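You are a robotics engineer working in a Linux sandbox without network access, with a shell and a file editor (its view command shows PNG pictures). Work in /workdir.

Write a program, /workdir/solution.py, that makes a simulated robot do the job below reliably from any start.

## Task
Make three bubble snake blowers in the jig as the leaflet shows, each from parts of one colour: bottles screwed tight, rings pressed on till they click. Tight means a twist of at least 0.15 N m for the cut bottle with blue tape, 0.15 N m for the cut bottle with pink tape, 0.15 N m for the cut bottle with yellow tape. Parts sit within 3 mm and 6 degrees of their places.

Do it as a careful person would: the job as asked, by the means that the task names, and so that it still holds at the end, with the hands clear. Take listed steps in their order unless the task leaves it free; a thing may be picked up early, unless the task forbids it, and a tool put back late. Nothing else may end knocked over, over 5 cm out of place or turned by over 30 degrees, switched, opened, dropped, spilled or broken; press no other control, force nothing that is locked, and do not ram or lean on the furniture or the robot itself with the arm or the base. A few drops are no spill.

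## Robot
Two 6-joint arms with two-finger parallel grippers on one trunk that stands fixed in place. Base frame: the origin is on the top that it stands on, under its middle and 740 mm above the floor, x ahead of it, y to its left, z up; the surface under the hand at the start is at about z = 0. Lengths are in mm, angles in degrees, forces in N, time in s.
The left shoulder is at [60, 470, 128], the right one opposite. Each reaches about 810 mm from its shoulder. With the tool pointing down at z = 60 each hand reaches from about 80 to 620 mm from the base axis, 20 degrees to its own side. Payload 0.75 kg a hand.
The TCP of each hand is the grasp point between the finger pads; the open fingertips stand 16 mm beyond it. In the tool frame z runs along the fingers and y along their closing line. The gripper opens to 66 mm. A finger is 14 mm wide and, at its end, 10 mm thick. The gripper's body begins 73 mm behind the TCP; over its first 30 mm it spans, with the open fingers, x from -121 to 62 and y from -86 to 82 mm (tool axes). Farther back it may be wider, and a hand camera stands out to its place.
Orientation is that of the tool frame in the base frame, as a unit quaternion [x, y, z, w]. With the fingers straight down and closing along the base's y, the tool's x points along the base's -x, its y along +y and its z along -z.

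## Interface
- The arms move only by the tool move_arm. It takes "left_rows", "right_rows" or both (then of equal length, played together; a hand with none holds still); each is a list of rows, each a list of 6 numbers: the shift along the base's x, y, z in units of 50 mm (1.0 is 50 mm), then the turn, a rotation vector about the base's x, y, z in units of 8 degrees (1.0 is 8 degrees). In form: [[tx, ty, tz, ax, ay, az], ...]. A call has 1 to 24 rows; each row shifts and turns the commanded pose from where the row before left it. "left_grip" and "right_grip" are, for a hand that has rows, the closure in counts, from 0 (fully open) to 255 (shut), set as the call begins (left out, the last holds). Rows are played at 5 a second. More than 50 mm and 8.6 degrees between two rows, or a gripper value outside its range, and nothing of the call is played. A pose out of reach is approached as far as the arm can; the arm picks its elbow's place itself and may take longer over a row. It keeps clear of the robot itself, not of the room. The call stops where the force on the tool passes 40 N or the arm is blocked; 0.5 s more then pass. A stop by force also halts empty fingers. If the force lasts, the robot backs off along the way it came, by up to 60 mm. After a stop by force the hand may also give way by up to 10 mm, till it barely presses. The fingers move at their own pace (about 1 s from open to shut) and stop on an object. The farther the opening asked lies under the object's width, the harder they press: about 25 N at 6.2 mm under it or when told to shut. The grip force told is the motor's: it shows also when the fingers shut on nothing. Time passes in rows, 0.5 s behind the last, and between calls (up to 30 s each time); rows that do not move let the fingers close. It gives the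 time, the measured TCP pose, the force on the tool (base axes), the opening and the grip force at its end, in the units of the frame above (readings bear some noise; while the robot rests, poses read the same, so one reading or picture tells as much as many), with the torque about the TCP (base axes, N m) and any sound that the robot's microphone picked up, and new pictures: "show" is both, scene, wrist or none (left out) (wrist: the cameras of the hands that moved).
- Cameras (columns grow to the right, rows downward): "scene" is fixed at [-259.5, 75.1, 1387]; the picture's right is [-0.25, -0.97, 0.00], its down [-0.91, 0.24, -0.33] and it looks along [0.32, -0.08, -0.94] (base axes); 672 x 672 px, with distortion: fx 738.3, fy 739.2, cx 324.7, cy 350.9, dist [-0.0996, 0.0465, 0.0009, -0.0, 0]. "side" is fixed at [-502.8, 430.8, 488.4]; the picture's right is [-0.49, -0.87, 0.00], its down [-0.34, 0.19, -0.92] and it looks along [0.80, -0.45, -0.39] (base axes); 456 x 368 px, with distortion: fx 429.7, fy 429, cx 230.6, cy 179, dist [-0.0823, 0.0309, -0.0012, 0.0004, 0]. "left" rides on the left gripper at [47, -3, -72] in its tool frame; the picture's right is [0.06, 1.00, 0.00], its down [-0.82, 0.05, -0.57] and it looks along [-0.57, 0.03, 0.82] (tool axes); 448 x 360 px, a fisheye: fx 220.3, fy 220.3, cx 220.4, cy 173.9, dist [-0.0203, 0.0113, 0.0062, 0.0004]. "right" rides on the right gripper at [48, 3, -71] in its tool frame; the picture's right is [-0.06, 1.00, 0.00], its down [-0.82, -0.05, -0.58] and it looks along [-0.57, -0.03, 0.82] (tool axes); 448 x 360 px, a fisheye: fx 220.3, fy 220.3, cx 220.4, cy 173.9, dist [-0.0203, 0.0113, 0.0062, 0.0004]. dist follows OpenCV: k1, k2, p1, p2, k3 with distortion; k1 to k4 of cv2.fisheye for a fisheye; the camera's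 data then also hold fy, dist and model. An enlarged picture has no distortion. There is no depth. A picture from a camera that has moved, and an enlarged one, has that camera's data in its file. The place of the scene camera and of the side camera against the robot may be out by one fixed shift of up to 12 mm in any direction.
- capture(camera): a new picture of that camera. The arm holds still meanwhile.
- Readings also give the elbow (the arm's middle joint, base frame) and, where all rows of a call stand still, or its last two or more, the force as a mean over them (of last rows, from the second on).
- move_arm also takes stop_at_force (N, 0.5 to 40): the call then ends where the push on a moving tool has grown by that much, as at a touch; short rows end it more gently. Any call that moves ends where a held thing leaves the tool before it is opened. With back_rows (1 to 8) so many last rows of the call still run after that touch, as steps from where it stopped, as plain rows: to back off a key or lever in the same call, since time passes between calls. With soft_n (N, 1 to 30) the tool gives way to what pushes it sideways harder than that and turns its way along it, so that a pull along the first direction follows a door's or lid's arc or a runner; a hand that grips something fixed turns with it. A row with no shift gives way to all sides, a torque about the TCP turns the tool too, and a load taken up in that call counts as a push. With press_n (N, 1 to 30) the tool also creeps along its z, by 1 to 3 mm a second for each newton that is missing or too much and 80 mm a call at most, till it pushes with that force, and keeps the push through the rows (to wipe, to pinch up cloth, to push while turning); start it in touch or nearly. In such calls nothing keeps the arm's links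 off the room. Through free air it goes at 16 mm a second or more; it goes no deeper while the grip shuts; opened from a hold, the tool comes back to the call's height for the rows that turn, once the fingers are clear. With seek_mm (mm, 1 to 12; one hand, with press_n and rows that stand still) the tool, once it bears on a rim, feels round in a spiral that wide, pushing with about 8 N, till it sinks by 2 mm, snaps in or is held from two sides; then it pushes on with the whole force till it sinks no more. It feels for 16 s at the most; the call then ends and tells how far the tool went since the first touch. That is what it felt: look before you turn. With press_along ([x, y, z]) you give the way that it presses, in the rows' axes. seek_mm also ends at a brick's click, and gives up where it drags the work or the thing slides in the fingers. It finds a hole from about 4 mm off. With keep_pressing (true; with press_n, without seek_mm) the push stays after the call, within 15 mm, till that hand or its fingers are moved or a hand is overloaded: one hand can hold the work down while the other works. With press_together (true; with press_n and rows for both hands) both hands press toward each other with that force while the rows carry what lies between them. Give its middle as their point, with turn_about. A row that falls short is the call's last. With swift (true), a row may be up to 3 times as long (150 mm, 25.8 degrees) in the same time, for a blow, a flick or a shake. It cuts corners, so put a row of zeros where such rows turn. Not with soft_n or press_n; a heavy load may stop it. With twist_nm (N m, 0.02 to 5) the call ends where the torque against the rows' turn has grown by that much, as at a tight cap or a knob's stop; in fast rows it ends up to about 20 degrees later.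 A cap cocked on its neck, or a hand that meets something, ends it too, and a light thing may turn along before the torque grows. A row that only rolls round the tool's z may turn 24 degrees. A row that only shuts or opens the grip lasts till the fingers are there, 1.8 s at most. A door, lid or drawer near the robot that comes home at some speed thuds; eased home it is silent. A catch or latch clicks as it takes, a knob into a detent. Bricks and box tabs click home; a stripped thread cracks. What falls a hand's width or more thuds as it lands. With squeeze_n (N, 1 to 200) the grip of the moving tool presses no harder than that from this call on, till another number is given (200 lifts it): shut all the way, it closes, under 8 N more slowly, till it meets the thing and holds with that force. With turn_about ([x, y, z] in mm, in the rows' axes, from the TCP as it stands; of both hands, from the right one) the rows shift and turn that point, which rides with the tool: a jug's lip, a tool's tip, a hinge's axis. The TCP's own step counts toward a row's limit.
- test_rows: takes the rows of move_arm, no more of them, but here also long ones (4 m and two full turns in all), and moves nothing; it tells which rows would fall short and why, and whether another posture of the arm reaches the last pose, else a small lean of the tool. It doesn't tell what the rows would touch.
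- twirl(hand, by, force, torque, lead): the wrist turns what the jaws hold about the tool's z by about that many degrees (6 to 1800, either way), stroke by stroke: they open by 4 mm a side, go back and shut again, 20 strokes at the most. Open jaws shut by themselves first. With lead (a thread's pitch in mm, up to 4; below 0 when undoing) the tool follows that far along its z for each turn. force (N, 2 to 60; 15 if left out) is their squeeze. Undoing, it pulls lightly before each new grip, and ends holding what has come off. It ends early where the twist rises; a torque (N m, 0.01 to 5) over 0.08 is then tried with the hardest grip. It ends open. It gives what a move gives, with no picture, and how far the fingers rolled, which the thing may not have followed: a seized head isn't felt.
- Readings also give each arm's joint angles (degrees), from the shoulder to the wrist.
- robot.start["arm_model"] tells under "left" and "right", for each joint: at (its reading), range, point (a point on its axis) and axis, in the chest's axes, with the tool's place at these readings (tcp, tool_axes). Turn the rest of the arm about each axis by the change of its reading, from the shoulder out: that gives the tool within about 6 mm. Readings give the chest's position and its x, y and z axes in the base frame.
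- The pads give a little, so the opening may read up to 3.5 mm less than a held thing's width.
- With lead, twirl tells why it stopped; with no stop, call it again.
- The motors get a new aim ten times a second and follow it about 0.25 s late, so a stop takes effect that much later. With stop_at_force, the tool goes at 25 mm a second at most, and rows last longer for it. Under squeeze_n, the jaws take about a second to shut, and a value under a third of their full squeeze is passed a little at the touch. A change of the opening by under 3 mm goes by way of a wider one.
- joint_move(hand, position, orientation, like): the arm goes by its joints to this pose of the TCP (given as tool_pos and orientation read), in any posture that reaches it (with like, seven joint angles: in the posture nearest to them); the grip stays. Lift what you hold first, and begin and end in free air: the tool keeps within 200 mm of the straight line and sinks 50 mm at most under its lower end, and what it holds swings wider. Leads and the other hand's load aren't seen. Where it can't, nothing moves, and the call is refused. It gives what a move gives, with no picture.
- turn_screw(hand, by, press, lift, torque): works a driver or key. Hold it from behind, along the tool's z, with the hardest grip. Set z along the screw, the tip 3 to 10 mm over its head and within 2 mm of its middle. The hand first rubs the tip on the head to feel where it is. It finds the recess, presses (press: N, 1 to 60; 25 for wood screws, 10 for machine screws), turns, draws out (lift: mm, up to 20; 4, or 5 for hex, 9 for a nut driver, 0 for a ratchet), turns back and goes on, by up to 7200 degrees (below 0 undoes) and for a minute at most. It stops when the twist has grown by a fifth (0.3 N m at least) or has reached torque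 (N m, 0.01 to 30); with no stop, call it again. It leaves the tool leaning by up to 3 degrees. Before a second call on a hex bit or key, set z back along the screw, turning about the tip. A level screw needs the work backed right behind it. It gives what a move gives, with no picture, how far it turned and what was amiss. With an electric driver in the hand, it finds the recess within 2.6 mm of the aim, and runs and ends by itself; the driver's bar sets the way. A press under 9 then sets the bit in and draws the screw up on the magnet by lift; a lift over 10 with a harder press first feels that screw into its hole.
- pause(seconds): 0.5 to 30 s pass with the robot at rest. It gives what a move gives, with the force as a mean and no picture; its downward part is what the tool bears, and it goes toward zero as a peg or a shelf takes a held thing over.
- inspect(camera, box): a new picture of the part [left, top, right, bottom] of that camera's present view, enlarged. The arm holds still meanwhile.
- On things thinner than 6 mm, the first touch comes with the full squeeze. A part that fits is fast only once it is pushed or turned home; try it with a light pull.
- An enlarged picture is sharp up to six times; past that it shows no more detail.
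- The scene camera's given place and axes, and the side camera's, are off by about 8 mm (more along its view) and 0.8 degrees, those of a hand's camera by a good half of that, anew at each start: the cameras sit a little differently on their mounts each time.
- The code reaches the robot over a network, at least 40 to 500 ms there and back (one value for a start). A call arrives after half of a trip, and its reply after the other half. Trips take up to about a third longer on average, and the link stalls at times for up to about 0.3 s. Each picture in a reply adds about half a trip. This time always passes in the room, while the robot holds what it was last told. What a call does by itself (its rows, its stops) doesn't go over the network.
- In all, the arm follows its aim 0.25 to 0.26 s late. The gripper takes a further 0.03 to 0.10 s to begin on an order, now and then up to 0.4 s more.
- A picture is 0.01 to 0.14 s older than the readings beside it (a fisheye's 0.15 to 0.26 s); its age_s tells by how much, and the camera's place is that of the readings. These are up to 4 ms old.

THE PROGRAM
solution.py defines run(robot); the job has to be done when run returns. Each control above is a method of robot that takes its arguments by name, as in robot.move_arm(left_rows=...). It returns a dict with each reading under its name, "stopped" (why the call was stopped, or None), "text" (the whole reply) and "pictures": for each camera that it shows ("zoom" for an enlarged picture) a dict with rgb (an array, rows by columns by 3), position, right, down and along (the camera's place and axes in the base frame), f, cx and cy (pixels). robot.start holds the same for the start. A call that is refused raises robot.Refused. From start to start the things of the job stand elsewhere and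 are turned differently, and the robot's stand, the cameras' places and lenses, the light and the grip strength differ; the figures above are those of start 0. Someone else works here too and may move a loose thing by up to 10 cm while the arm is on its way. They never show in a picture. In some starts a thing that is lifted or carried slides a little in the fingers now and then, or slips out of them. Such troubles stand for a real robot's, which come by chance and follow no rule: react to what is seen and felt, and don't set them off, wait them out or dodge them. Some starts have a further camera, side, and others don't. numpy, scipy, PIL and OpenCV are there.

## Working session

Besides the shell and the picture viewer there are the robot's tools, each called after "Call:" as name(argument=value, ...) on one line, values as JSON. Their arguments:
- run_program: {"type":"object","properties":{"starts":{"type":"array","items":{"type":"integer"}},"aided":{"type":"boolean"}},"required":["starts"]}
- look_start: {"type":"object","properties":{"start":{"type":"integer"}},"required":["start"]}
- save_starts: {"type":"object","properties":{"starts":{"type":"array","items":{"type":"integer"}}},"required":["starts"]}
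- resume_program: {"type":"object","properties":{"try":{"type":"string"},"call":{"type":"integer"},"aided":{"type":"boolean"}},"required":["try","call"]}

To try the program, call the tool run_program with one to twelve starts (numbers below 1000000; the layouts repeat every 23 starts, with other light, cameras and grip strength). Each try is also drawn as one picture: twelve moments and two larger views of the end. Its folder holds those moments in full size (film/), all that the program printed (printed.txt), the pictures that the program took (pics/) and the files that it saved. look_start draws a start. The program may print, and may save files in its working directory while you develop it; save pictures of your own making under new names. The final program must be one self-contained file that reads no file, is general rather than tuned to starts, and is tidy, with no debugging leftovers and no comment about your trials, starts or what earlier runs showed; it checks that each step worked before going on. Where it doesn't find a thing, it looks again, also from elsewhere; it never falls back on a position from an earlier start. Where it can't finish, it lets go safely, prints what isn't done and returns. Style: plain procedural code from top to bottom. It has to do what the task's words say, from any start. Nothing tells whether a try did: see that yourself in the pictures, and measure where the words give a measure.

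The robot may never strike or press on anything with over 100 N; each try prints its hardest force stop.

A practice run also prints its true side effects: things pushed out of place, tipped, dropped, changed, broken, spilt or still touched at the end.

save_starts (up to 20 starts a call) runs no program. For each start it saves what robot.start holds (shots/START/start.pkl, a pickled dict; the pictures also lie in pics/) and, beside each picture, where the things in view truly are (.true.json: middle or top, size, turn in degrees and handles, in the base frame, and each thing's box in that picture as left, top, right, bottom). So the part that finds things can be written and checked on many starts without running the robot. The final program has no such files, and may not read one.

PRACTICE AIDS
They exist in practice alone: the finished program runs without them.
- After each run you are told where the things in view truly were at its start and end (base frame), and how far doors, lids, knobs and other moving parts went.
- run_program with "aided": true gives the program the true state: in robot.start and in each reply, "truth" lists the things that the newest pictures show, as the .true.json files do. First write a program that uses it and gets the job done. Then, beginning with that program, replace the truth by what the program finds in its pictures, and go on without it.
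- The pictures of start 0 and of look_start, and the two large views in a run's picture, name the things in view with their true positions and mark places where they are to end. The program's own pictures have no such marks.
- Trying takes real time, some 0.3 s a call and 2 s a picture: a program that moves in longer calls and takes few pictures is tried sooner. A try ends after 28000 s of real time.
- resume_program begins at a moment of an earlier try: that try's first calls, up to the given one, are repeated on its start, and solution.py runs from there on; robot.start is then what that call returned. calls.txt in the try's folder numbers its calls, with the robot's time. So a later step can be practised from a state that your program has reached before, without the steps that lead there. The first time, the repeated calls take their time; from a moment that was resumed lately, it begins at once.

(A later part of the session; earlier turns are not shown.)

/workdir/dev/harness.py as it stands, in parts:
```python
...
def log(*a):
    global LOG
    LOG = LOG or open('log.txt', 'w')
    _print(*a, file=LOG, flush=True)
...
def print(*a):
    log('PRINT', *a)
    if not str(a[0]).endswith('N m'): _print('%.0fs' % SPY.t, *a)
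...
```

```bash
cd /workdir; cat > dev/story.py <<'E'
import sys,re
for r in sys.argv[1:]:
    r,*rng=r.split(':'); print('==',r); n=0
    for l in open(f'/workdir/runs/{r}/log.txt'):
        l=l.strip(); m=re.match(r'#(\d+)',l)
        if m: n=int(m[1])
        if rng and not int(rng[0])<=n<=int(rng[1]): continue
        l=re.sub(r'\s+',' ',re.sub(r'(\d)\.\d?(?=[ \]])',r'\1',l)).replace('[ ','[').replace(' ]',']').replace('mouthpiece','mp')
        if l.startswith(('DROP','PRINT')) or 'STAYS False' in l: print(n,l[:90])
        elif l.startswith('PLAN'): print(n,re.sub(r' yaw \S+| cpu \d+|[(),\']','',l))
        elif re.match(r'fit\d+ (pick|set_down)',l) or re.match(r'fit.*NONE',l): print('  ',re.sub(r' n\d+| yaw \S+','',l))
E
python3 dev/story.py 037_start51:0:260 037_start62
```

```text
== 037_start51
9 PLAN mp blue at [242 -21 -0] lean [0 0] cost 5 right tilt 30 socket blue -> [306 8 12] lean [0 0]
   fit0014 pick mp-blue ok sup 0.53 match 0.87 moved [0 -1 0] [0 -0 0] -> [242 -22 0] lean [-0 -0] TRUE [240 -24 22] tilt 0 err [2 1 0]
25 PRINT the fingers did not get down round the blue mp
25 PLAN mp blue at [242 -22 0] lean [-0 -0] cost 5 left tilt 30 socket blue -> [306 8 12] lean [0 0]
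   fit0032 pick mp-blue ok sup 0.56 match 0.94 moved [-0 2 0] [-0 0 0] -> [242 -20 0] lean [0 0] TRUE [240 -24 22] tilt 0 err [2 4 0]
64 PLAN mp pink at [86 -10 -0] lean [0 0] cost 5 left tilt 30 socket pink -> [307 -97 12] lean [0 0]
   fit0069 pick mp-pink ok sup 0.53 match 0.95 moved [0 0 0] [-0 -0 -0] -> [87 -9 0] lean [-0 0] TRUE [86 -11 22] tilt 0 err [1 1 0]
78 DROP pink mp sight_seat [168 -58 60]
80 PRINT the held thing left the tool 5
94 PLAN mp pink at [168 -60 -0] lean [0 0] cost 5 right tilt 15 socket pink -> [307 -97 12] lean [0 0]
   fit0099 pick mp-pink ok sup 0.27 match 0.75 moved [1 -0 -2] [0 0 1] -> [169 -61 -2] lean [0 -0] TRUE [167 -63 22] tilt 0 err [2 1 -2]
107 DROP pink mp sight_seat [266 -56 71]
109 PRINT the held thing left the tool 4
123 PLAN mp yellow at [222 150 0] lean [0 0] cost 6 right tilt 30 socket yellow -> [308 -202 12] lean [0 0]
   fit0128 pick mp-yellow ok sup 0.59 match 0.90 moved [1 -3 -0] [0 0 2] -> [223 147 0] lean [0 -0] TRUE [223 146 22] tilt 0 err [0 0 0]
143 DROP yellow mp bring_over [300 -196 62]
145 PRINT the held thing left the tool 3
150 PLAN mp yellow at [308 -202 12] lean [0 0] cost 6 right tilt 15 socket yellow -> [308 -202 12] lean [0 0]
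   fit0155 pick mp-yellow ok sup 0.12 match 0.75 moved [8 -2 3] [3 -5 -0] -> [317 -204 16] lean [-5 -3] TRUE [307 -206 50] tilt 57 err [8 0 -12]
160 PRINT the fingers did not close on the yellow mp
169 PLAN mp yellow at [314 -199 18] lean [4 -5] cost 7 right tilt 25 socket yellow -> [308 -202 12] lean [0 0]
   fit0174 pick mp-yellow ok sup 0.17 match 0.79 moved [-2 -1 1] [9 9 -0] -> [311 -201 20] lean [13 -14] TRUE [307 -206 50] tilt 57 err [10 -0 -9]
174 PLAN mp yellow at [311 -201 20] lean [13 -14] cost 9 right tilt 25 socket yellow -> [308 -202 12] lean [0 0]
   fit0179 pick mp-yellow ok sup 0.15 match 0.87 moved [-2 4 2] [0 5 -17] -> [309 -196 23] lean [13 -18] TRUE [307 -206 50] tilt 57 err [7 2 -6]
185 PRINT the fingers did not close on the yellow mp
194 PLAN mp yellow at [314 -199 18] lean [3 -5] cost 9 right tilt 6 socket yellow -> [308 -202 12] lean [0 0]
   fit0199 pick mp-yellow ok sup 0.09 match 0.78 moved [-0 -5 2] [-1 -4 -2] -> [314 -204 20] lean [-0 -3] TRUE [307 -206 50] tilt 57 err [7 -0 -7]
224 PRINT the yellow mp has slipped out of the fingers
   fit0229 stays_at mp-yellow NONE sup 0.04 match 0.00 moved [4 0 -1] [0 -0 0] -> [313 -203 11] lean [-0 -0] TRUE [308 -382 19] tilt 90 err [5 178 14]
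229 PRINT no place for the right hand to look from
236 PLAN hood yellow at [220 -230 1] lean [0 0] cost 10 right tilt 0 socket None -> [150 0 0] lean [0 0]
   fit0241 pick hood-yellow ok sup 0.43 match 0.97 moved [-0 -1 -0] [0 -0 2] -> [219 -232 0] lean [-0 -0] TRUE [217 -233 11] tilt 0 err [2 0 0]
== 037_start62
19 PLAN mp pink at [160 -4 -0] lean [0 0] cost 5 left tilt 30 socket pink -> [253 -50 12] lean [0 0]
   fit0024 pick mp-pink ok sup 0.60 match 0.91 moved [1 0 2] [-0 0 0] -> [161 -3 1] lean [0 0] TRUE [163 -4 22] tilt 0 err [-1 0 1]
38 DROP pink mp bring_over [257 -50 59]
40 PRINT the held thing left the tool 5
   fit0045 stays_at mp-pink NONE sup 0.01 match 0.00 moved [-0 -1 -1] [-0 0 0] -> [253 -52 13] lean [0 0] TRUE [240 -106 34] tilt 180 err [13 54 1]
   fit0049 stays_at mp-pink NONE sup 0.01 match 0.00 moved [-0 0 0] [0 -0 -0] -> [253 -49 14] lean [0 0] TRUE [240 -106 34] tilt 180 err [13 56 2]
   fit0053 stays_at mp-pink NONE sup 0.01 match 0.00 moved [-0 -1 -0] [0 0 -0] -> [253 -51 14] lean [0 0] TRUE [240 -106 34] tilt 180 err [13 54 2]
53 STAYS False pink mp
64 PLAN mp yellow at [375 -111 -1] lean [0 0] cost 5 right tilt 15 socket yellow -> [253 -155 12] lean [0 0]
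   fit0069 pick mp-yellow ok sup 0.49 match 0.94 moved [-1 1 0] [0 0 0] -> [374 -109 -0] lean [0 -0] TRUE [376 -111 22] tilt 0 err [-1 1 -0]
83 DROP yellow mp bring_over [255 -154 92]
85 PRINT the held thing left the tool 4
90 PLAN mp blue at [200 270 -0] lean [0 0] cost 5 left tilt 15 socket blue -> [253 54 12] lean [0 0]
   fit0097 pick mp-blue ok sup 0.60 match 0.95 moved [1 -0 -0] [-0 0 0] -> [202 269 -0] lean [0 0] TRUE [202 269 22] tilt 0 err [0 0 -0]
104 DROP blue mp sight_seat [212 227 147]
106 PRINT the held thing left the tool 3
120 PLAN mp pink at [239 -106 4] lean [0 0] cost 5 right tilt 15 socket pink -> [253 -50 12] lean [0 0]
   fit0125 pick mp-pink ok sup 0.28 match 0.82 moved [-2 1 -3] [0 0 0] -> [237 -105 0] lean [0 -0] TRUE [240 -106 34] tilt 180 err [-2 0 -11]
130 PRINT the fingers did not close on the pink mp
139 PLAN mp yellow at [249 -159 18] lean [0 0] cost 6 right tilt 15 socket yellow -> [253 -155 12] lean [0 0]
   fit0144 pick mp-yellow ok sup 0.11 match 0.87 moved [-5 -0 4] [-0 0 8] -> [244 -159 23] lean [0 0] TRUE [253 -156 50] tilt 58 err [-8 -3 -4]
213 PRINT the yellow mp does not go home
   fit0228 set_down mp-yellow ok sup 0.14 match 0.75 moved [-8 -8 0] [-0 -0 -3] -> [379 -188 0] lean [-0 0] TRUE [384 -186 19] tilt 90 err [-4 -2 3]
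228 PLAN mp pink at [238 -107 -0] lean [0 0] cost 6 left tilt 30 socket pink -> [253 -50 12] lean [0 0]
   fit0235 pick mp-pink ok sup 0.28 match 0.79 moved [-1 1 7] [-0 0 6] -> [237 -105 7] lean [0 0] TRUE [239 -106 34] tilt 180 err [-1 0 -4]
246 PRINT the fingers did not close on the pink mp
255 PLAN mp yellow at [379 -188 0] lean [0 0] cost 6 right tilt 15 socket yellow -> [253 -155 12] lean [0 0]
   fit0262 pick mp-yellow ok sup 0.10 match 0.77 moved [-2 0 -3] [0 -0 -15] -> [377 -188 -2] lean [-0 -0]
267 PRINT the fingers did not close on the yellow mp
276 PLAN mp pink at [237 -103 1] lean [0 0] cost 7 right tilt 0 socket pink -> [253 -50 12] lean [0 0]
   fit0281 pick mp-pink ok sup 0.40 match 0.78 moved [-0 -2 4] [0 0 -3] -> [236 -105 5] lean [0 -0]
289 PRINT the fingers did not close on the pink mp
298 PLAN mp pink at [239 -107 1] lean [0 0] cost 7 right tilt 30 socket pink -> [253 -50 12] lean [0 0]
   fit0303 pick mp-pink ok sup 0.33 match 0.82 moved [-3 2 4] [-0 -0 2] -> [235 -105 5] lean [-0 0]
308 PRINT the fingers did not close on the pink mp
313 PRINT Not done: blue mp, pink mp, yellow mp, blue valve, pink valve, yellow valve, blue bo
```

```bash
cd /workdir; ls; wc -l src/*; ls runs | tail -20
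```

```text
INJECT
build.py
dev
mont.py
pics
runs
sh.sh
shots
solution.py
src
start0
tmp
  188 src/a_geometry.py
  166 src/b_shapes.py
  178 src/c_vision.py
  185 src/d_map.py
   53 src/e_find.py
   73 src/e_furniture.py
  314 src/f_motion.py
  202 src/g_plan.py
  104 src/h_survey.py
  382 src/i_skills.py
   92 src/j_job.py
 1937 total
035_start202
035_start203
035_start204
035_start205
035_start206
035_start207
035_start208
035_start209
035_start210
035_start211
036_start10
036_start17
036_start2
036_start22
037_start51
037_start54
037_start57
037_start62
037_start64
037_start69
```

```bash
cd /workdir; cat src/a_geometry* src/b_shapes* src/c_vision*
```

```text
"""Assemble three bubble snake blowers in the jig.

The hand cameras survey the table, which also calibrates the arms. Every part is then
looked at closely, picked up, measured in the hand, put in its place and checked.
Lengths are in mm and angles in degrees. Poses are 4 x 4 matrices in the base frame; the
origin of a part lies on its axis at its lower end, as it sits in the finished blower.
"""
import itertools

import cv2
import numpy as np
from numpy.linalg import inv, norm
from scipy.optimize import least_squares
from scipy.sparse.csgraph import dijkstra
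from scipy.spatial import ConvexHull, cKDTree
from scipy.spatial.transform import Rotation

# ---------------------------------------------------------------- poses and arms

SIDE = {'left': 1, 'right': -1}
UP = np.array([0., 0., 1.])
DOWN = np.diag([-1., 1., -1.])
SHOULDER = np.array([60., 470., 128.])
UPPER_ARM = np.array([60., 0., 300.])
FOREARM, HAND = 300., 200.


def unit(v):
    v = np.asarray(v, float)
    return v / (norm(v, axis=-1, keepdims=True) + 1e-12)


def rot(vector):
    return cv2.Rodrigues(np.radians(np.asarray(vector, float)))[0]


def rotvec(R):
    return Rotation.from_matrix(R).as_rotvec(degrees=True)


def pose(R=np.eye(3), p=(0, 0, 0)):
    T = np.eye(4)
    T[:3, :3], T[:3, 3] = R, p
    return T


def shift(x=0., y=0., z=0.):
    return pose(p=(x, y, z))


def spin(angle):
    return pose(rot([0, 0, angle]))


def apply(T, points):
    return np.asarray(points, float) @ T[:3, :3].T + T[:3, 3]


def nudge(T, step, pivot):
    """T shifted by step[:3] and turned by step[3:] about the point pivot."""
    R = rot(step[3:])
    return pose(R @ T[:3, :3], R @ (T[:3, 3] - pivot) + pivot + step[:3])


def bearing(v):
    return np.degrees(np.arctan2(v[1], v[0]))


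def lean(T):
    """The angle between a pose's z and the vertical."""
    return np.degrees(np.arccos(np.clip(T[2, 2], -1, 1)))


def levelled(T):
    return shift(*T[:3, 3]) @ spin(bearing(T[:3, 0]))


def pointing(p, heading=0., tilt=0.):
    """A tool pose at p: fingers down, then raised by tilt toward the heading."""
    return pose(rot([0, 0, heading]) @ rot([0, -tilt, 0]) @ DOWN, p)


def links(hand, q):
    """The poses of the upper arm, the forearm and the tool at joint angles q."""
    s = SIDE[hand]
    upper = pose(rot([0, 0, -s * q[0]]) @ rot([0, q[1], 0]), SHOULDER * [1, s, 1])
    fore = upper @ pose(rot([0, q[2], 0]), UPPER_ARM)
    wrist = rot([0, 0, -s * q[3]]) @ rot([0, q[4], 0]) @ rot([0, 0, -s * q[5]])
    return upper, fore, fore @ pose(wrist, wrist[:, 2] * HAND + UP * FOREARM)


def forward(hand, q):
    return links(hand, q)[2]


def inverse(hand, T):
    """Joint angles for the tool pose T, or None where it is out of reach."""
    s, upper = SIDE[hand], norm(UPPER_ARM)
    w = T[:3, 3] - T[:3, 2] * HAND - SHOULDER * [1, s, 1]
    cos = (w @ w - upper ** 2 - FOREARM ** 2) / (2 * upper * FOREARM)
    if abs(cos) > 1:
        return None
    bend = np.arccos(cos)
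    slope = np.arctan2(norm(w[:2]), w[2]) - np.arctan2(FOREARM * np.sin(bend), upper + FOREARM * cos)
    crook = np.arctan2(UPPER_ARM[0], UPPER_ARM[2])
    M = (rot([0, 0, bearing(w)]) @ rot([0, np.degrees(slope + bend), 0])).T @ T[:3, :3]
    return np.degrees([-s * np.arctan2(w[1], w[0]), slope - crook, bend + crook,
                       -s * np.arctan2(M[1, 2], M[0, 2]), np.arccos(np.clip(M[2, 2], -1, 1)),
                       -s * np.arctan2(M[2, 1], -M[2, 0])])


def read_pose(reply, hand):
    R = Rotation.from_quat(reply[hand + '_orientation']).as_matrix()
    return pose(R, reply[hand + '_tool_pos'])


def read_joints(reply, hand):
    q = inverse(hand, read_pose(reply, hand))
    return np.delete(reply[hand + '_joint angles'], 2) if q is None else q


# ---------------------------------------------------------------- cameras

def view_of(picture):
    """A picture with its camera's pose as given (T) and nothing masked out (blind)."""
    axes = np.array([picture['right'], picture['down'], picture['along']], float).T
    T = pose(Rotation.from_matrix(axes).as_matrix(), picture['position'])
    return dict(picture, T=T, fy=picture.get('fy', picture['f']), cache={},
                blind=np.zeros(picture['rgb'].shape[:2], np.float32))


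def fisheye(view, angle):
    return angle * np.polyval(np.r_[view['dist'][3::-1], 1], angle ** 2)


def project(view, points):
    X = (np.asarray(points, float) - view['T'][:3, 3]) @ view['T'][:3, :3]
    x, y, z = X[..., 0], X[..., 1], X[..., 2]
    if view.get('model') == 'fisheye':
        r = np.hypot(x, y) + 1e-9
        gain = fisheye(view, np.arctan2(r, z)) / r
    else:
        gain = 1 / np.maximum(z, 1.)
        if view.get('dist') is not None:
            gain = gain * np.polyval([view['dist'][1], view['dist'][0], 1], (x * x + y * y) * gain ** 2)
    return np.stack([view['f'] * gain * x + view['cx'], view['fy'] * gain * y + view['cy']], -1)


def rays(view, pixels):
    xy = (np.asarray(pixels, float) - [view['cx'], view['cy']]) / [view['f'], view['fy']]
    r = norm(xy, axis=-1, keepdims=True) + 1e-9
    angle = np.arctan(r)
    if view.get('dist') is not None:
        angles = np.linspace(0, 1.5 if view['model'] == 'fisheye' else .9, 200)
        fan = apply(view['T'], 100 * np.c_[np.sin(angles), 0 * angles, np.cos(angles)])
        angle = np.interp(r, (project(view, fan)[:, 0] - view['cx']) / view['f'], angles)
    return np.concatenate([xy / r * np.sin(angle), np.cos(angle)], -1) @ view['T'][:3, :3].T


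def eye_of(view):
    return view['T'][:3, 3]


def scale_at(view, point):
    """Pixels per mm."""
    return view['f'] / norm(point - eye_of(view))


def at_height(view, pixel, z):
    ray = rays(view, pixel)
    return eye_of(view) + ray * (z - eye_of(view)[2]) / min(ray[2], -1e-3)


def mesh(*axes):
    return np.stack(np.meshgrid(*axes), -1).astype(float)


def sample(image, pixels, outside=0.):
    pixels = np.asarray(pixels, np.float32)
    flat = pixels.reshape(len(pixels), -1, 2)
    values = cv2.remap(image, flat, None, cv2.INTER_LINEAR, borderValue=(outside,) * 3)
    return values.reshape(pixels.shape[:-1] + image.shape[2:])


def shown(view, pixels):
    return sample(view['blind'], pixels, 1.) < .3


# ---------------------------------------------------------------- shapes: lists of convex solids

def circle(radius, z, count, x=0.):
    a = (np.arange(count) + .5) * 2 * np.pi / count
    return np.c_[x + radius * np.cos(a), radius * np.sin(a), np.full(count, float(z))]


def oblong(x0, x1, y0, y1, z):
    return [[x0, y0, z], [x1, y0, z], [x1, y1, z], [x0, y1, z]]


def prism(low, high, colour):
    """The solid between two polygons."""
    low, high = np.array(low, float), np.array(high, float)
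    planes = np.unique(ConvexHull(np.vstack([low, high])).equations.round(6), axis=0)
    return dict(low=low, high=high, planes=planes, colour=colour, z=(low[0, 2], high[0, 2]))


def hexagon(z0, z1, apothem, colour, bore=0., x=0.):
    radius = apothem / np.cos(np.pi / 6)
    solid = prism(circle(radius, z0, 6, x), circle(radius, z1, 6, x), colour)
    if bore:
        solid['hole'] = hexagon(z0, z1, bore, colour, x=x)
    return solid


def tube(z0, z1, radius, colour, top=None, bore=0., x=0.):
    """A round solid along z; top is its upper radius where that differs."""
    low, high = circle(radius, z0, 24, x), circle(top or radius, z1, 24, x)
    solid = prism(low, high, colour) if top else dict(low=low, high=high, colour=colour, z=(z0, z1))
    solid.update(radii=(radius, top or radius), axis=np.array([x, 0., 0.]))
    if bore:
        solid['hole'] = tube(z0, z1, bore, colour, x=x)
    return solid


def shape_of(kind, colour):
    """What can be seen of a part: of a clear bottle, only its tape and its collar."""
    if kind == 'mouthpiece':
        return [tube(0, 1.4, 11.2, colour), tube(1.4, 5.9, 11.2, colour, top=8.6), tube(5.9, 20, 8.6, colour),
                hexagon(20, 29.7, 19, colour), tube(29.7, 43.8, 17.7, colour, bore=14.4)]
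    if kind == 'valve':
        return [tube(0, 1.5, 12.87, colour), tube(1.5, 23.3, 7.38, colour), tube(23.3, 25.3, 7.38, colour, top=5)]
    if kind == 'bottle':
        return [dict(tube(58.8, 79.3, 24.1, colour, bore=23.7), clear=True), tube(17.5, 19.5, 14.5, 'collar', bore=12)]
    if kind == 'hood':
        return [tube(0, 22, 27.5, colour, top=26.2)]
    return [tube(0, 11, 29.5, 'glossy ' + colour, bore=27), tube(11, 13.8, 29.5, 'glossy ' + colour, bore=22)]


def finger_shape(width, whole=False):
    """The fingers in the tool frame: their tips, or all that the hand camera sees of them."""
    levels = [(16, 5.2, 0, .1), (-22, 13.4, 1, 14.4)] + [(-53, 28, 2, 27), (-73, 28, 2, 30)] * whole
    shape = []
    for s in (1, -1):
        cuts = [oblong(3.3 - x, 3.3 + x, s * (width / 2 + inner), s * (width / 2 + outer), z)
                for z, x, inner, outer in levels]
        shape += [prism(low, high, 'black') for low, high in zip(cuts[1:], cuts)]
    return shape


def board(length, width, height):
    return prism(*(oblong(-length / 2, length / 2, -width / 2, width / 2, z) for z in (0, height)), 'wood')


def socket_at(x):
    return [hexagon(12, 32.6, 25.1, 'white', 12.8, x), hexagon(32.6, 41.2, 25.1, 'white', 19.85, x)]


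RIBS = [tube(z, z, 23.4, 'rib') for z in np.arange(52.5, 110, 7.6)] + [tube(116, 116, 23.85, 'rib')]  # a bottle's pale lines
SOCKETS = {'blue': 105., 'pink': 0., 'yellow': -105.}  # along the jig's x, which points to the left
SOCKET = socket_at(0)
JIG = sum(map(socket_at, SOCKETS.values()), [board(310, 83.6, 12)])
PEG_BOARD = [board(250, 70, 14)] + [tube(14, 34, 8, 'wood', x=x) for x in (-85, 0, 85)]
LEAFLET = [prism(oblong(0, 190, -210, 210, 4), oblong(125.5, 128, -210, 210, 273), 'paper')]


def middle_of(shape):
    """The middle of a shape and half its greatest extent."""
    corners = np.vstack([solid[end] for solid in shape for end in ('low', 'high')])
    return (corners.min(0) + corners.max(0)) / 2, np.ptp(corners, axis=0).max() / 2


def crossing(solid, origin, D, grow):
    """Where the rays origin + t * D enter and leave a solid."""
    if 'planes' in solid:
        normals, offsets = solid['planes'][:, :3], solid['planes'][:, 3]
        along = D @ normals.T + 1e-12
        t = (grow - offsets - normals @ origin) / along
        return np.where(along < 0, t, -np.inf).max(1), np.where(along > 0, t, np.inf).min(1)
    o = origin - solid['axis']
    a = D[:, 0] ** 2 + D[:, 1] ** 2 + 1e-9
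    b = D[:, :2] @ o[:2] / a
    square = b * b - (o[:2] @ o[:2] - (solid['radii'][0] + grow) ** 2) / a
    half = np.where(square > 0, np.sqrt(np.abs(square)), -1e6)
    ends = (np.add(solid['z'], [-grow, grow]) - o[2])[:, None] / (D[:, 2] + 1e-12)
    return np.maximum(-b - half, ends.min(0)), np.minimum(-b + half, ends.max(0))


def first_hit(shape, eye, points, grow=0.):
    """Where the rays from eye through points (t = 1) first meet a shape, and on which solid."""
    hits = []
    for solid in shape:
        enter, leave = crossing(solid, eye, points - eye, grow)
        if 'hole' in solid:
            a, b = crossing(solid['hole'], eye, points - eye, abs(grow) + .01)
            enter = np.where((a <= enter) & (enter < b), b, enter)
        hits.append(np.where((enter < leave) & (leave > 0), enter, np.inf))
    t = np.min(hits, axis=0)
    return t, np.where(np.isinf(t), -1, np.argmin(hits, axis=0))


def along_lines(A, B, step):
    """Points on the lines from A to B, and the direction at each."""
    counts = (norm(B - A, axis=1) / step).astype(int)
    i = np.repeat(np.arange(len(A)), counts)
    t = (np.arange(len(i)) - np.repeat(np.cumsum(counts) - counts, counts) + 1) / (counts[i] + 1)
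    return A[i] + t[:, None] * (B - A)[i], unit(B - A)[i]


def edges_of(solid, eye, step):
    """Points and directions along a solid's edges, and along its outline as seen from eye."""
    edges = []
    for part in [solid] + ([solid['hole']] if 'hole' in solid else []):
        if 'radii' in part:
            for radius, z in zip(part['radii'], part['z']):
                points = circle(radius, z, int(2 * np.pi * radius / step) + 4)
                edges.append((points + part['axis'], unit(np.cross(UP, points))))
        else:
            edges += [along_lines(part[end], np.roll(part[end], 1, 0), step) for end in ('low', 'high')]
    if 'radii' not in solid:
        return edges + [along_lines(solid['low'], solid['high'], step)]
    (r0, r1), (z0, z1), e = solid['radii'], solid['z'], eye - solid['axis']
    cos = (r0 + (r1 - r0) * (e[2] - z0) / (z1 - z0)) / (norm(e[:2]) + 1e-9)
    if abs(cos) < 1:
        a = np.arctan2(e[1], e[0]) + np.array([-1, 1]) * np.arccos(cos)
        out = np.c_[np.cos(a), np.sin(a), 0 * a]
        edges.append(along_lines(solid['axis'] + out * r0 + UP * z0, solid['axis'] + out * r1 + UP * z1, step))
    return edges


def visible_edges(shape, eye, step):
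    """Edge points, their normals, the colour on either side, and which side is a top face."""
    ribs = [circle(solid['radii'][0], solid['z'][0], 70) for solid in shape if solid['colour'] == 'rib']
    if ribs:
        P = np.vstack(ribs)
        lines = P, unit(np.cross(np.cross(UP, P), P - eye)), np.full((len(P), 2), 'rib'), np.zeros(len(P))
        return tuple(map(np.concatenate, zip(lines, visible_edges(shape[:-len(ribs)], eye, step))))
    P, D = map(np.vstack, zip(*(edge for solid in shape for edge in edges_of(solid, eye, step))))
    keep = (first_hit(shape, eye, P, -.3)[0] - 1) * norm(P - eye, axis=1) > -2.5
    P, D = P[keep], D[keep]
    N = unit(np.cross(D, P - eye))
    names = np.array([solid['colour'] for solid in shape] + [''])
    tops = np.array([solid['z'][1] for solid in shape] + [np.inf])
    depth, colours, top = [], [], []
    for beside in (P + .6 * N, P - .6 * N):
        t, index = first_hit(shape, eye, beside)
        t = np.minimum(t, 9)
        depth.append((t - 1) * norm(P - eye, axis=1))
        colours.append(names[index])
        top.append((np.abs(eye[2] + t * (beside[:, 2] - eye[2]) - tops[index]) < .02) & (np.abs(depth[-1]) < 4))
    seam = (colours[0] == colours[1]) & (top[0] == top[1]) & (np.abs(D[:, 2]) < .5) & (np.abs(depth[0] - depth[1]) < 3)
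    keep = (np.maximum(*depth) > -1.5) & ~seam & ((colours[0] != '') | (colours[1] != ''))
    return P[keep], N[keep], np.stack(colours, 1)[keep], (1. * top[0] - top[1])[keep]


# ---------------------------------------------------------------- seeing

# hue, its tolerance and the least strength of a patch of that colour
COLOURS = {'blue': (200, 14, .25), 'pink': (-29, 24, .2), 'yellow': (49, 11, .22),
           'orange': (16, 9, .35), 'wood': (33, 11, .15)}


def blurred(view, sigma):
    if sigma not in view['cache']:
        view['cache'][sigma] = cv2.GaussianBlur(view['rgb'].astype(np.float32), (0, 0), sigma)
    return view['cache'][sigma]


def standing_out(image, size):
    """How much brighter each pixel is than its surroundings, for features under size pixels wide."""
    return cv2.morphologyEx(image, cv2.MORPH_TOPHAT, np.ones((int(size) | 1,) * 2))


def likeness(view, colour):
    """How strongly each pixel has the colour; for a glossy colour, glare counts too."""
    if colour not in view['cache']:
        h, s, v = cv2.split(cv2.cvtColor(blurred(view, .6) / 255, cv2.COLOR_RGB2HSV))
        if colour == 'black':
            like = 2 * np.clip(.45 - v, 0, 1)
        elif colour == 'collar':
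            like = 1.5 * standing_out(v * (1 - s), view['f'] / 25) / (v * (1 - s) + .2)
        elif colour.startswith('glossy'):
            glare = np.clip((v - .72) / .15, 0, 1) * np.clip(standing_out(v, view['f'] / 10) / .15, 0, 1)
            hue = COLOURS[colour.split()[1]][0]
            tinted = np.exp(-(np.minimum(np.abs((h - hue + 180) % 360 - 180), 1500 * s) / 35) ** 4)
            like = np.maximum(likeness(view, colour.split()[1]), .45 * glare * tinted)
        else:
            hue, tolerance, _ = COLOURS[colour]
            tolerance = tolerance + 10 * ((v > .97) & (s > .3))  # overexposure shifts the hue
            like = s * v / (v + .06) * np.exp(-(((h - hue + 180) % 360 - 180) / tolerance) ** 4 / 2)
        view['cache'][colour] = like.astype(np.float32)
    return view['cache'][colour]


def silhouette(view, shape, T, corner, size, step=1):
    """A shape drawn into a window of the view; what shows through a clear wall counts little."""
    def filled(points):
        pixels = np.clip((project(view, apply(T, points)) - corner) / step, -3000, 3000)
        polygon = cv2.convexHull(np.round(pixels * 16).astype(np.int32))
        return cv2.fillConvexPoly(np.zeros(size[::-1], np.uint8), polygon, 1, shift=4)

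    height = (eye_of(view) - T[:3, 3]) @ T[:3, 2]
    image = np.zeros(size[::-1], np.float32)
    for solid in shape:
        body = filled(np.vstack([solid['low'], solid['high']])).astype(np.float32)
        if 'hole' in solid and not solid['z'][0] < height < solid['z'][1]:
            ends = filled(solid['hole']['low']), filled(solid['hole']['high'])
            body *= 1 - ends[0] * ends[1]
            if solid.get('clear'):
                body *= 1 - .85 * ends[int(height > solid['z'][0])]
        image = np.maximum(image, body)
    return image


def mask_out(view, shape, T, margin=2):
    """Mark the pixels that a shape covers as blind."""
    height, width = view['blind'].shape
    eye = apply(inv(T), eye_of(view))
    D = rays(view, mesh(np.arange(1, width + 2, 3), np.arange(1, height + 2, 3))) @ T[:3, :3]
    hit = np.isfinite(first_hit(shape, eye, eye + 100 * D.reshape(-1, 3), margin / 2)[0])
    mask = cv2.resize(hit.reshape(D.shape[:2]).astype(np.float32), None, fx=3, fy=3)
    view['blind'] = np.maximum(view['blind'], mask[:height, :width])


def overlap(view, shape, T, slide=0):
    """How well a shape's colour fills its silhouette, from 0 to 1, at the best of the picture shifts
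    up to slide pixels. Also gives that shift and the share of the silhouette that is in sight."""
    colour = shape[0]['colour']
    shape = [solid for solid in shape if solid['colour'] == colour]
    middle, extent = middle_of(shape)
    middle = apply(T, middle)
    centre = np.round(project(view, middle))
    radius = np.abs(project(view, middle + 1.4 * extent * np.vstack([np.eye(3), -np.eye(3)])) - centre).max() + 4
    if radius > 600 or (middle - eye_of(view)) @ view['T'][:3, 2] < 20:
        return 0., np.zeros(2), 0.
    step = 1 + int(radius) // 40
    half, slide = int(radius / step), int(slide / step)
    drawn = silhouette(view, shape, T, centre - half * step, (2 * half + 1, 2 * half + 1), step)
    near = cv2.dilate(np.ceil(drawn), np.ones((7, 7)))
    offsets = np.arange(-half - slide, half + slide + 1) * step
    pixels = centre + mesh(offsets, offsets)
    least = COLOURS[colour.split()[-1]][2]
    seen = shown(view, pixels).astype(np.float32)
    found = np.clip(sample(likeness(view, colour), pixels) / least * .6 - .3, 0, 1).astype(np.float32) * seen
    both, around, sight = (cv2.matchTemplate(a, b, cv2.TM_CCORR)
                           for a, b in ((found, drawn), (found ** 2, near), (seen, drawn ** 2)))
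    total = (drawn ** 2).sum() + 1e-6
    match = both ** 2 / (np.maximum(sight, .6 * total) * (around + .01 * total))
    row, column = np.unravel_index(match.argmax(), match.shape)
    return float(match[row, column]), np.array([column - slide, row - slide]) * step, sight[row, column] / total


def edge_peaks(view, pixels, normals, offsets, colours, top):
    """Strength and place of the picture's edges along each normal, favouring the expected colours."""
    step = offsets[1] - offsets[0]
    line = pixels[:, None] + normals[:, None] * offsets[:, None]
    image = blurred(view, round(float(np.clip(.6 * step, .6, 2)), 1))
    a, b = (sample(image, line + k * normals[:, None] * max(.7, .7 * step)) for k in (1, -1))
    light = (a - b).mean(-1)
    strength = np.sqrt((light ** 2 + 2 * ((a - b - light[..., None]) ** 2).sum(-1)) / ((a + b).mean(-1) / 2 + 20))
    rib = colours[:, 0] == 'rib'
    if rib.any():
        image = blurred(view, round(float(np.clip(.6 * step, 1.4, 2)), 1))
        a, middle, b = (sample(image, line[rib] + k * normals[rib, None] * max(4, 1.2 * step)).min(-1) for k in (1, 0, -1))
        strength[rib] = np.maximum(middle - (a + b) / 2 - .3 * np.abs(a - b), 0) / np.sqrt(middle + 20)
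    before, after = np.roll(strength, 1, 1), np.roll(strength, -1, 1)
    peak = (strength >= before) & (strength > after)
    peak[:, [0, -1]] = False
    places = offsets + step * np.clip((before - after) / (2 * (before + after - 2 * strength) - 1e-9), -.5, .5)
    border = (colours[:, 0] != colours[:, 1]) & ~np.isin(colours, ['', 'white', 'paper']).all(1)
    top = top[:, None]
    gate = np.where(border[:, None], 0, np.where(rib[:, None] | (top * light > 0), 1, np.where(top == 0, .3, .12)))
    for colour in set(colours.ravel()) - {'', 'white', 'paper', 'rib'}:
        a, b = (sample(likeness(view, colour), line + k * normals[:, None] * max(1.8, 1.3 * step)) for k in (1, -1))
        A, B = (colours == colour).T[:, :, None]
        least = .5 * np.clip(np.minimum(a, b) / .15 - .5, .04, 1) if colour.startswith('glossy') else .02
        contrast = np.clip((2 * A - 1) * (a - b) / (np.maximum(a, b) + .12) * 1.7, least, 1)
        gate = np.where(A & B, gate * .6 * np.clip(np.minimum(a, b) / .15, 0, 1), np.maximum(gate, (A ^ B) * contrast))
    return strength ** 2 / (strength ** 2 + 1) * peak * gate, places, border | rib


def edge_terms(view, edges, T, pivot, sigma, hidden):
    """For the edge points in sight: how a step of the pose moves them, and the edges found near them."""
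    X = apply(T, edges[0])
    pixels = project(view, X)
    ok = shown(view, pixels) & ((X - eye_of(view)) @ view['T'][:3, 2] > 10)
    if hidden:
        ok &= ~hidden(view, X)
    if ok.sum() < 12:
        return None
    X, pixels, N = X[ok], pixels[ok], edges[1][ok] @ T[:3, :3].T
    G = np.stack([project(view, X + .05 * axis) - pixels for axis in np.eye(3)], -1) / .05
    tangents = unit(np.einsum('nij,nj->ni', G, np.cross(N, unit(X - eye_of(view)))))
    normals = tangents[:, ::-1] * [1, -1]
    normals *= np.sign(np.einsum('ni,nij,nj->n', normals, G, N))[:, None]
    gradient = np.einsum('ni,nij->nj', normals, G)
    offsets = np.arange(-12, 13) * max(.5, sigma / 4)
    strength, places, border = edge_peaks(view, pixels, normals, offsets, edges[2][ok], edges[3][ok])
    return np.c_[gradient, np.radians(np.cross(X - pivot, gradient))] / sigma, strength, places / sigma, border


def fit(views, shape, prior, spread, reach, hidden=None):
    """Fit a shape's edges to the views, looking up to reach mm away from the prior pose.

    spread: how far the prior may be off (three shifts, three turns), or its covariance.
    Gives the pose and how much of its outline was found, from 0 to 1."""
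    middle, extent = middle_of(shape)
    stiffness = inv(spread if np.ndim(spread) == 2 else np.diag(np.square(spread)))
    scales = [scale_at(view, apply(prior, middle)) for view in views]
    rounds = 2 + max(0, int(np.ceil(np.log(reach * max(scales) / 1.3) / np.log(1.6))))
    T, known, support = prior, {}, 0.
    for level in range(rounds):
        pivot, terms = apply(T, middle), []
        for i, (view, scale) in enumerate(zip(views, scales)):
            eye = apply(inv(T), eye_of(view))
            if i not in known or norm(eye - known[i][0]) > .03 * norm(eye):
                known[i] = eye, visible_edges(shape, eye, np.clip(2.5 / scale, extent / 50, extent / 8))
            terms.append(edge_terms(view, known[i][1], T, pivot, max(.5, reach * scale / 2 / 1.6 ** level), hidden))
        if not any(terms):
            return T, 0.
        J, strength, places, border = map(np.concatenate, zip(*filter(None, terms)))
        off = np.r_[pivot - apply(prior, middle), rotvec(T[:3, :3] @ prior[:3, :3].T)]
        step = np.zeros(6)
        for _ in range(6):
            weights = strength * np.exp(-(places - (J @ step)[:, None]) ** 2 / 4.5)
            total = weights.sum(1)
            A = J.T * total / (total + .25) / 6
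            step = np.linalg.solve(A @ J + stiffness, A @ ((weights * places).sum(1) / (total + 1e-9)) - stiffness @ off)
        found = np.minimum(total, 1)[border if border.any() else slice(None)]
        T, support = nudge(T, step, pivot), float(found.sum() / max(len(found), 40))
    return T, support
```

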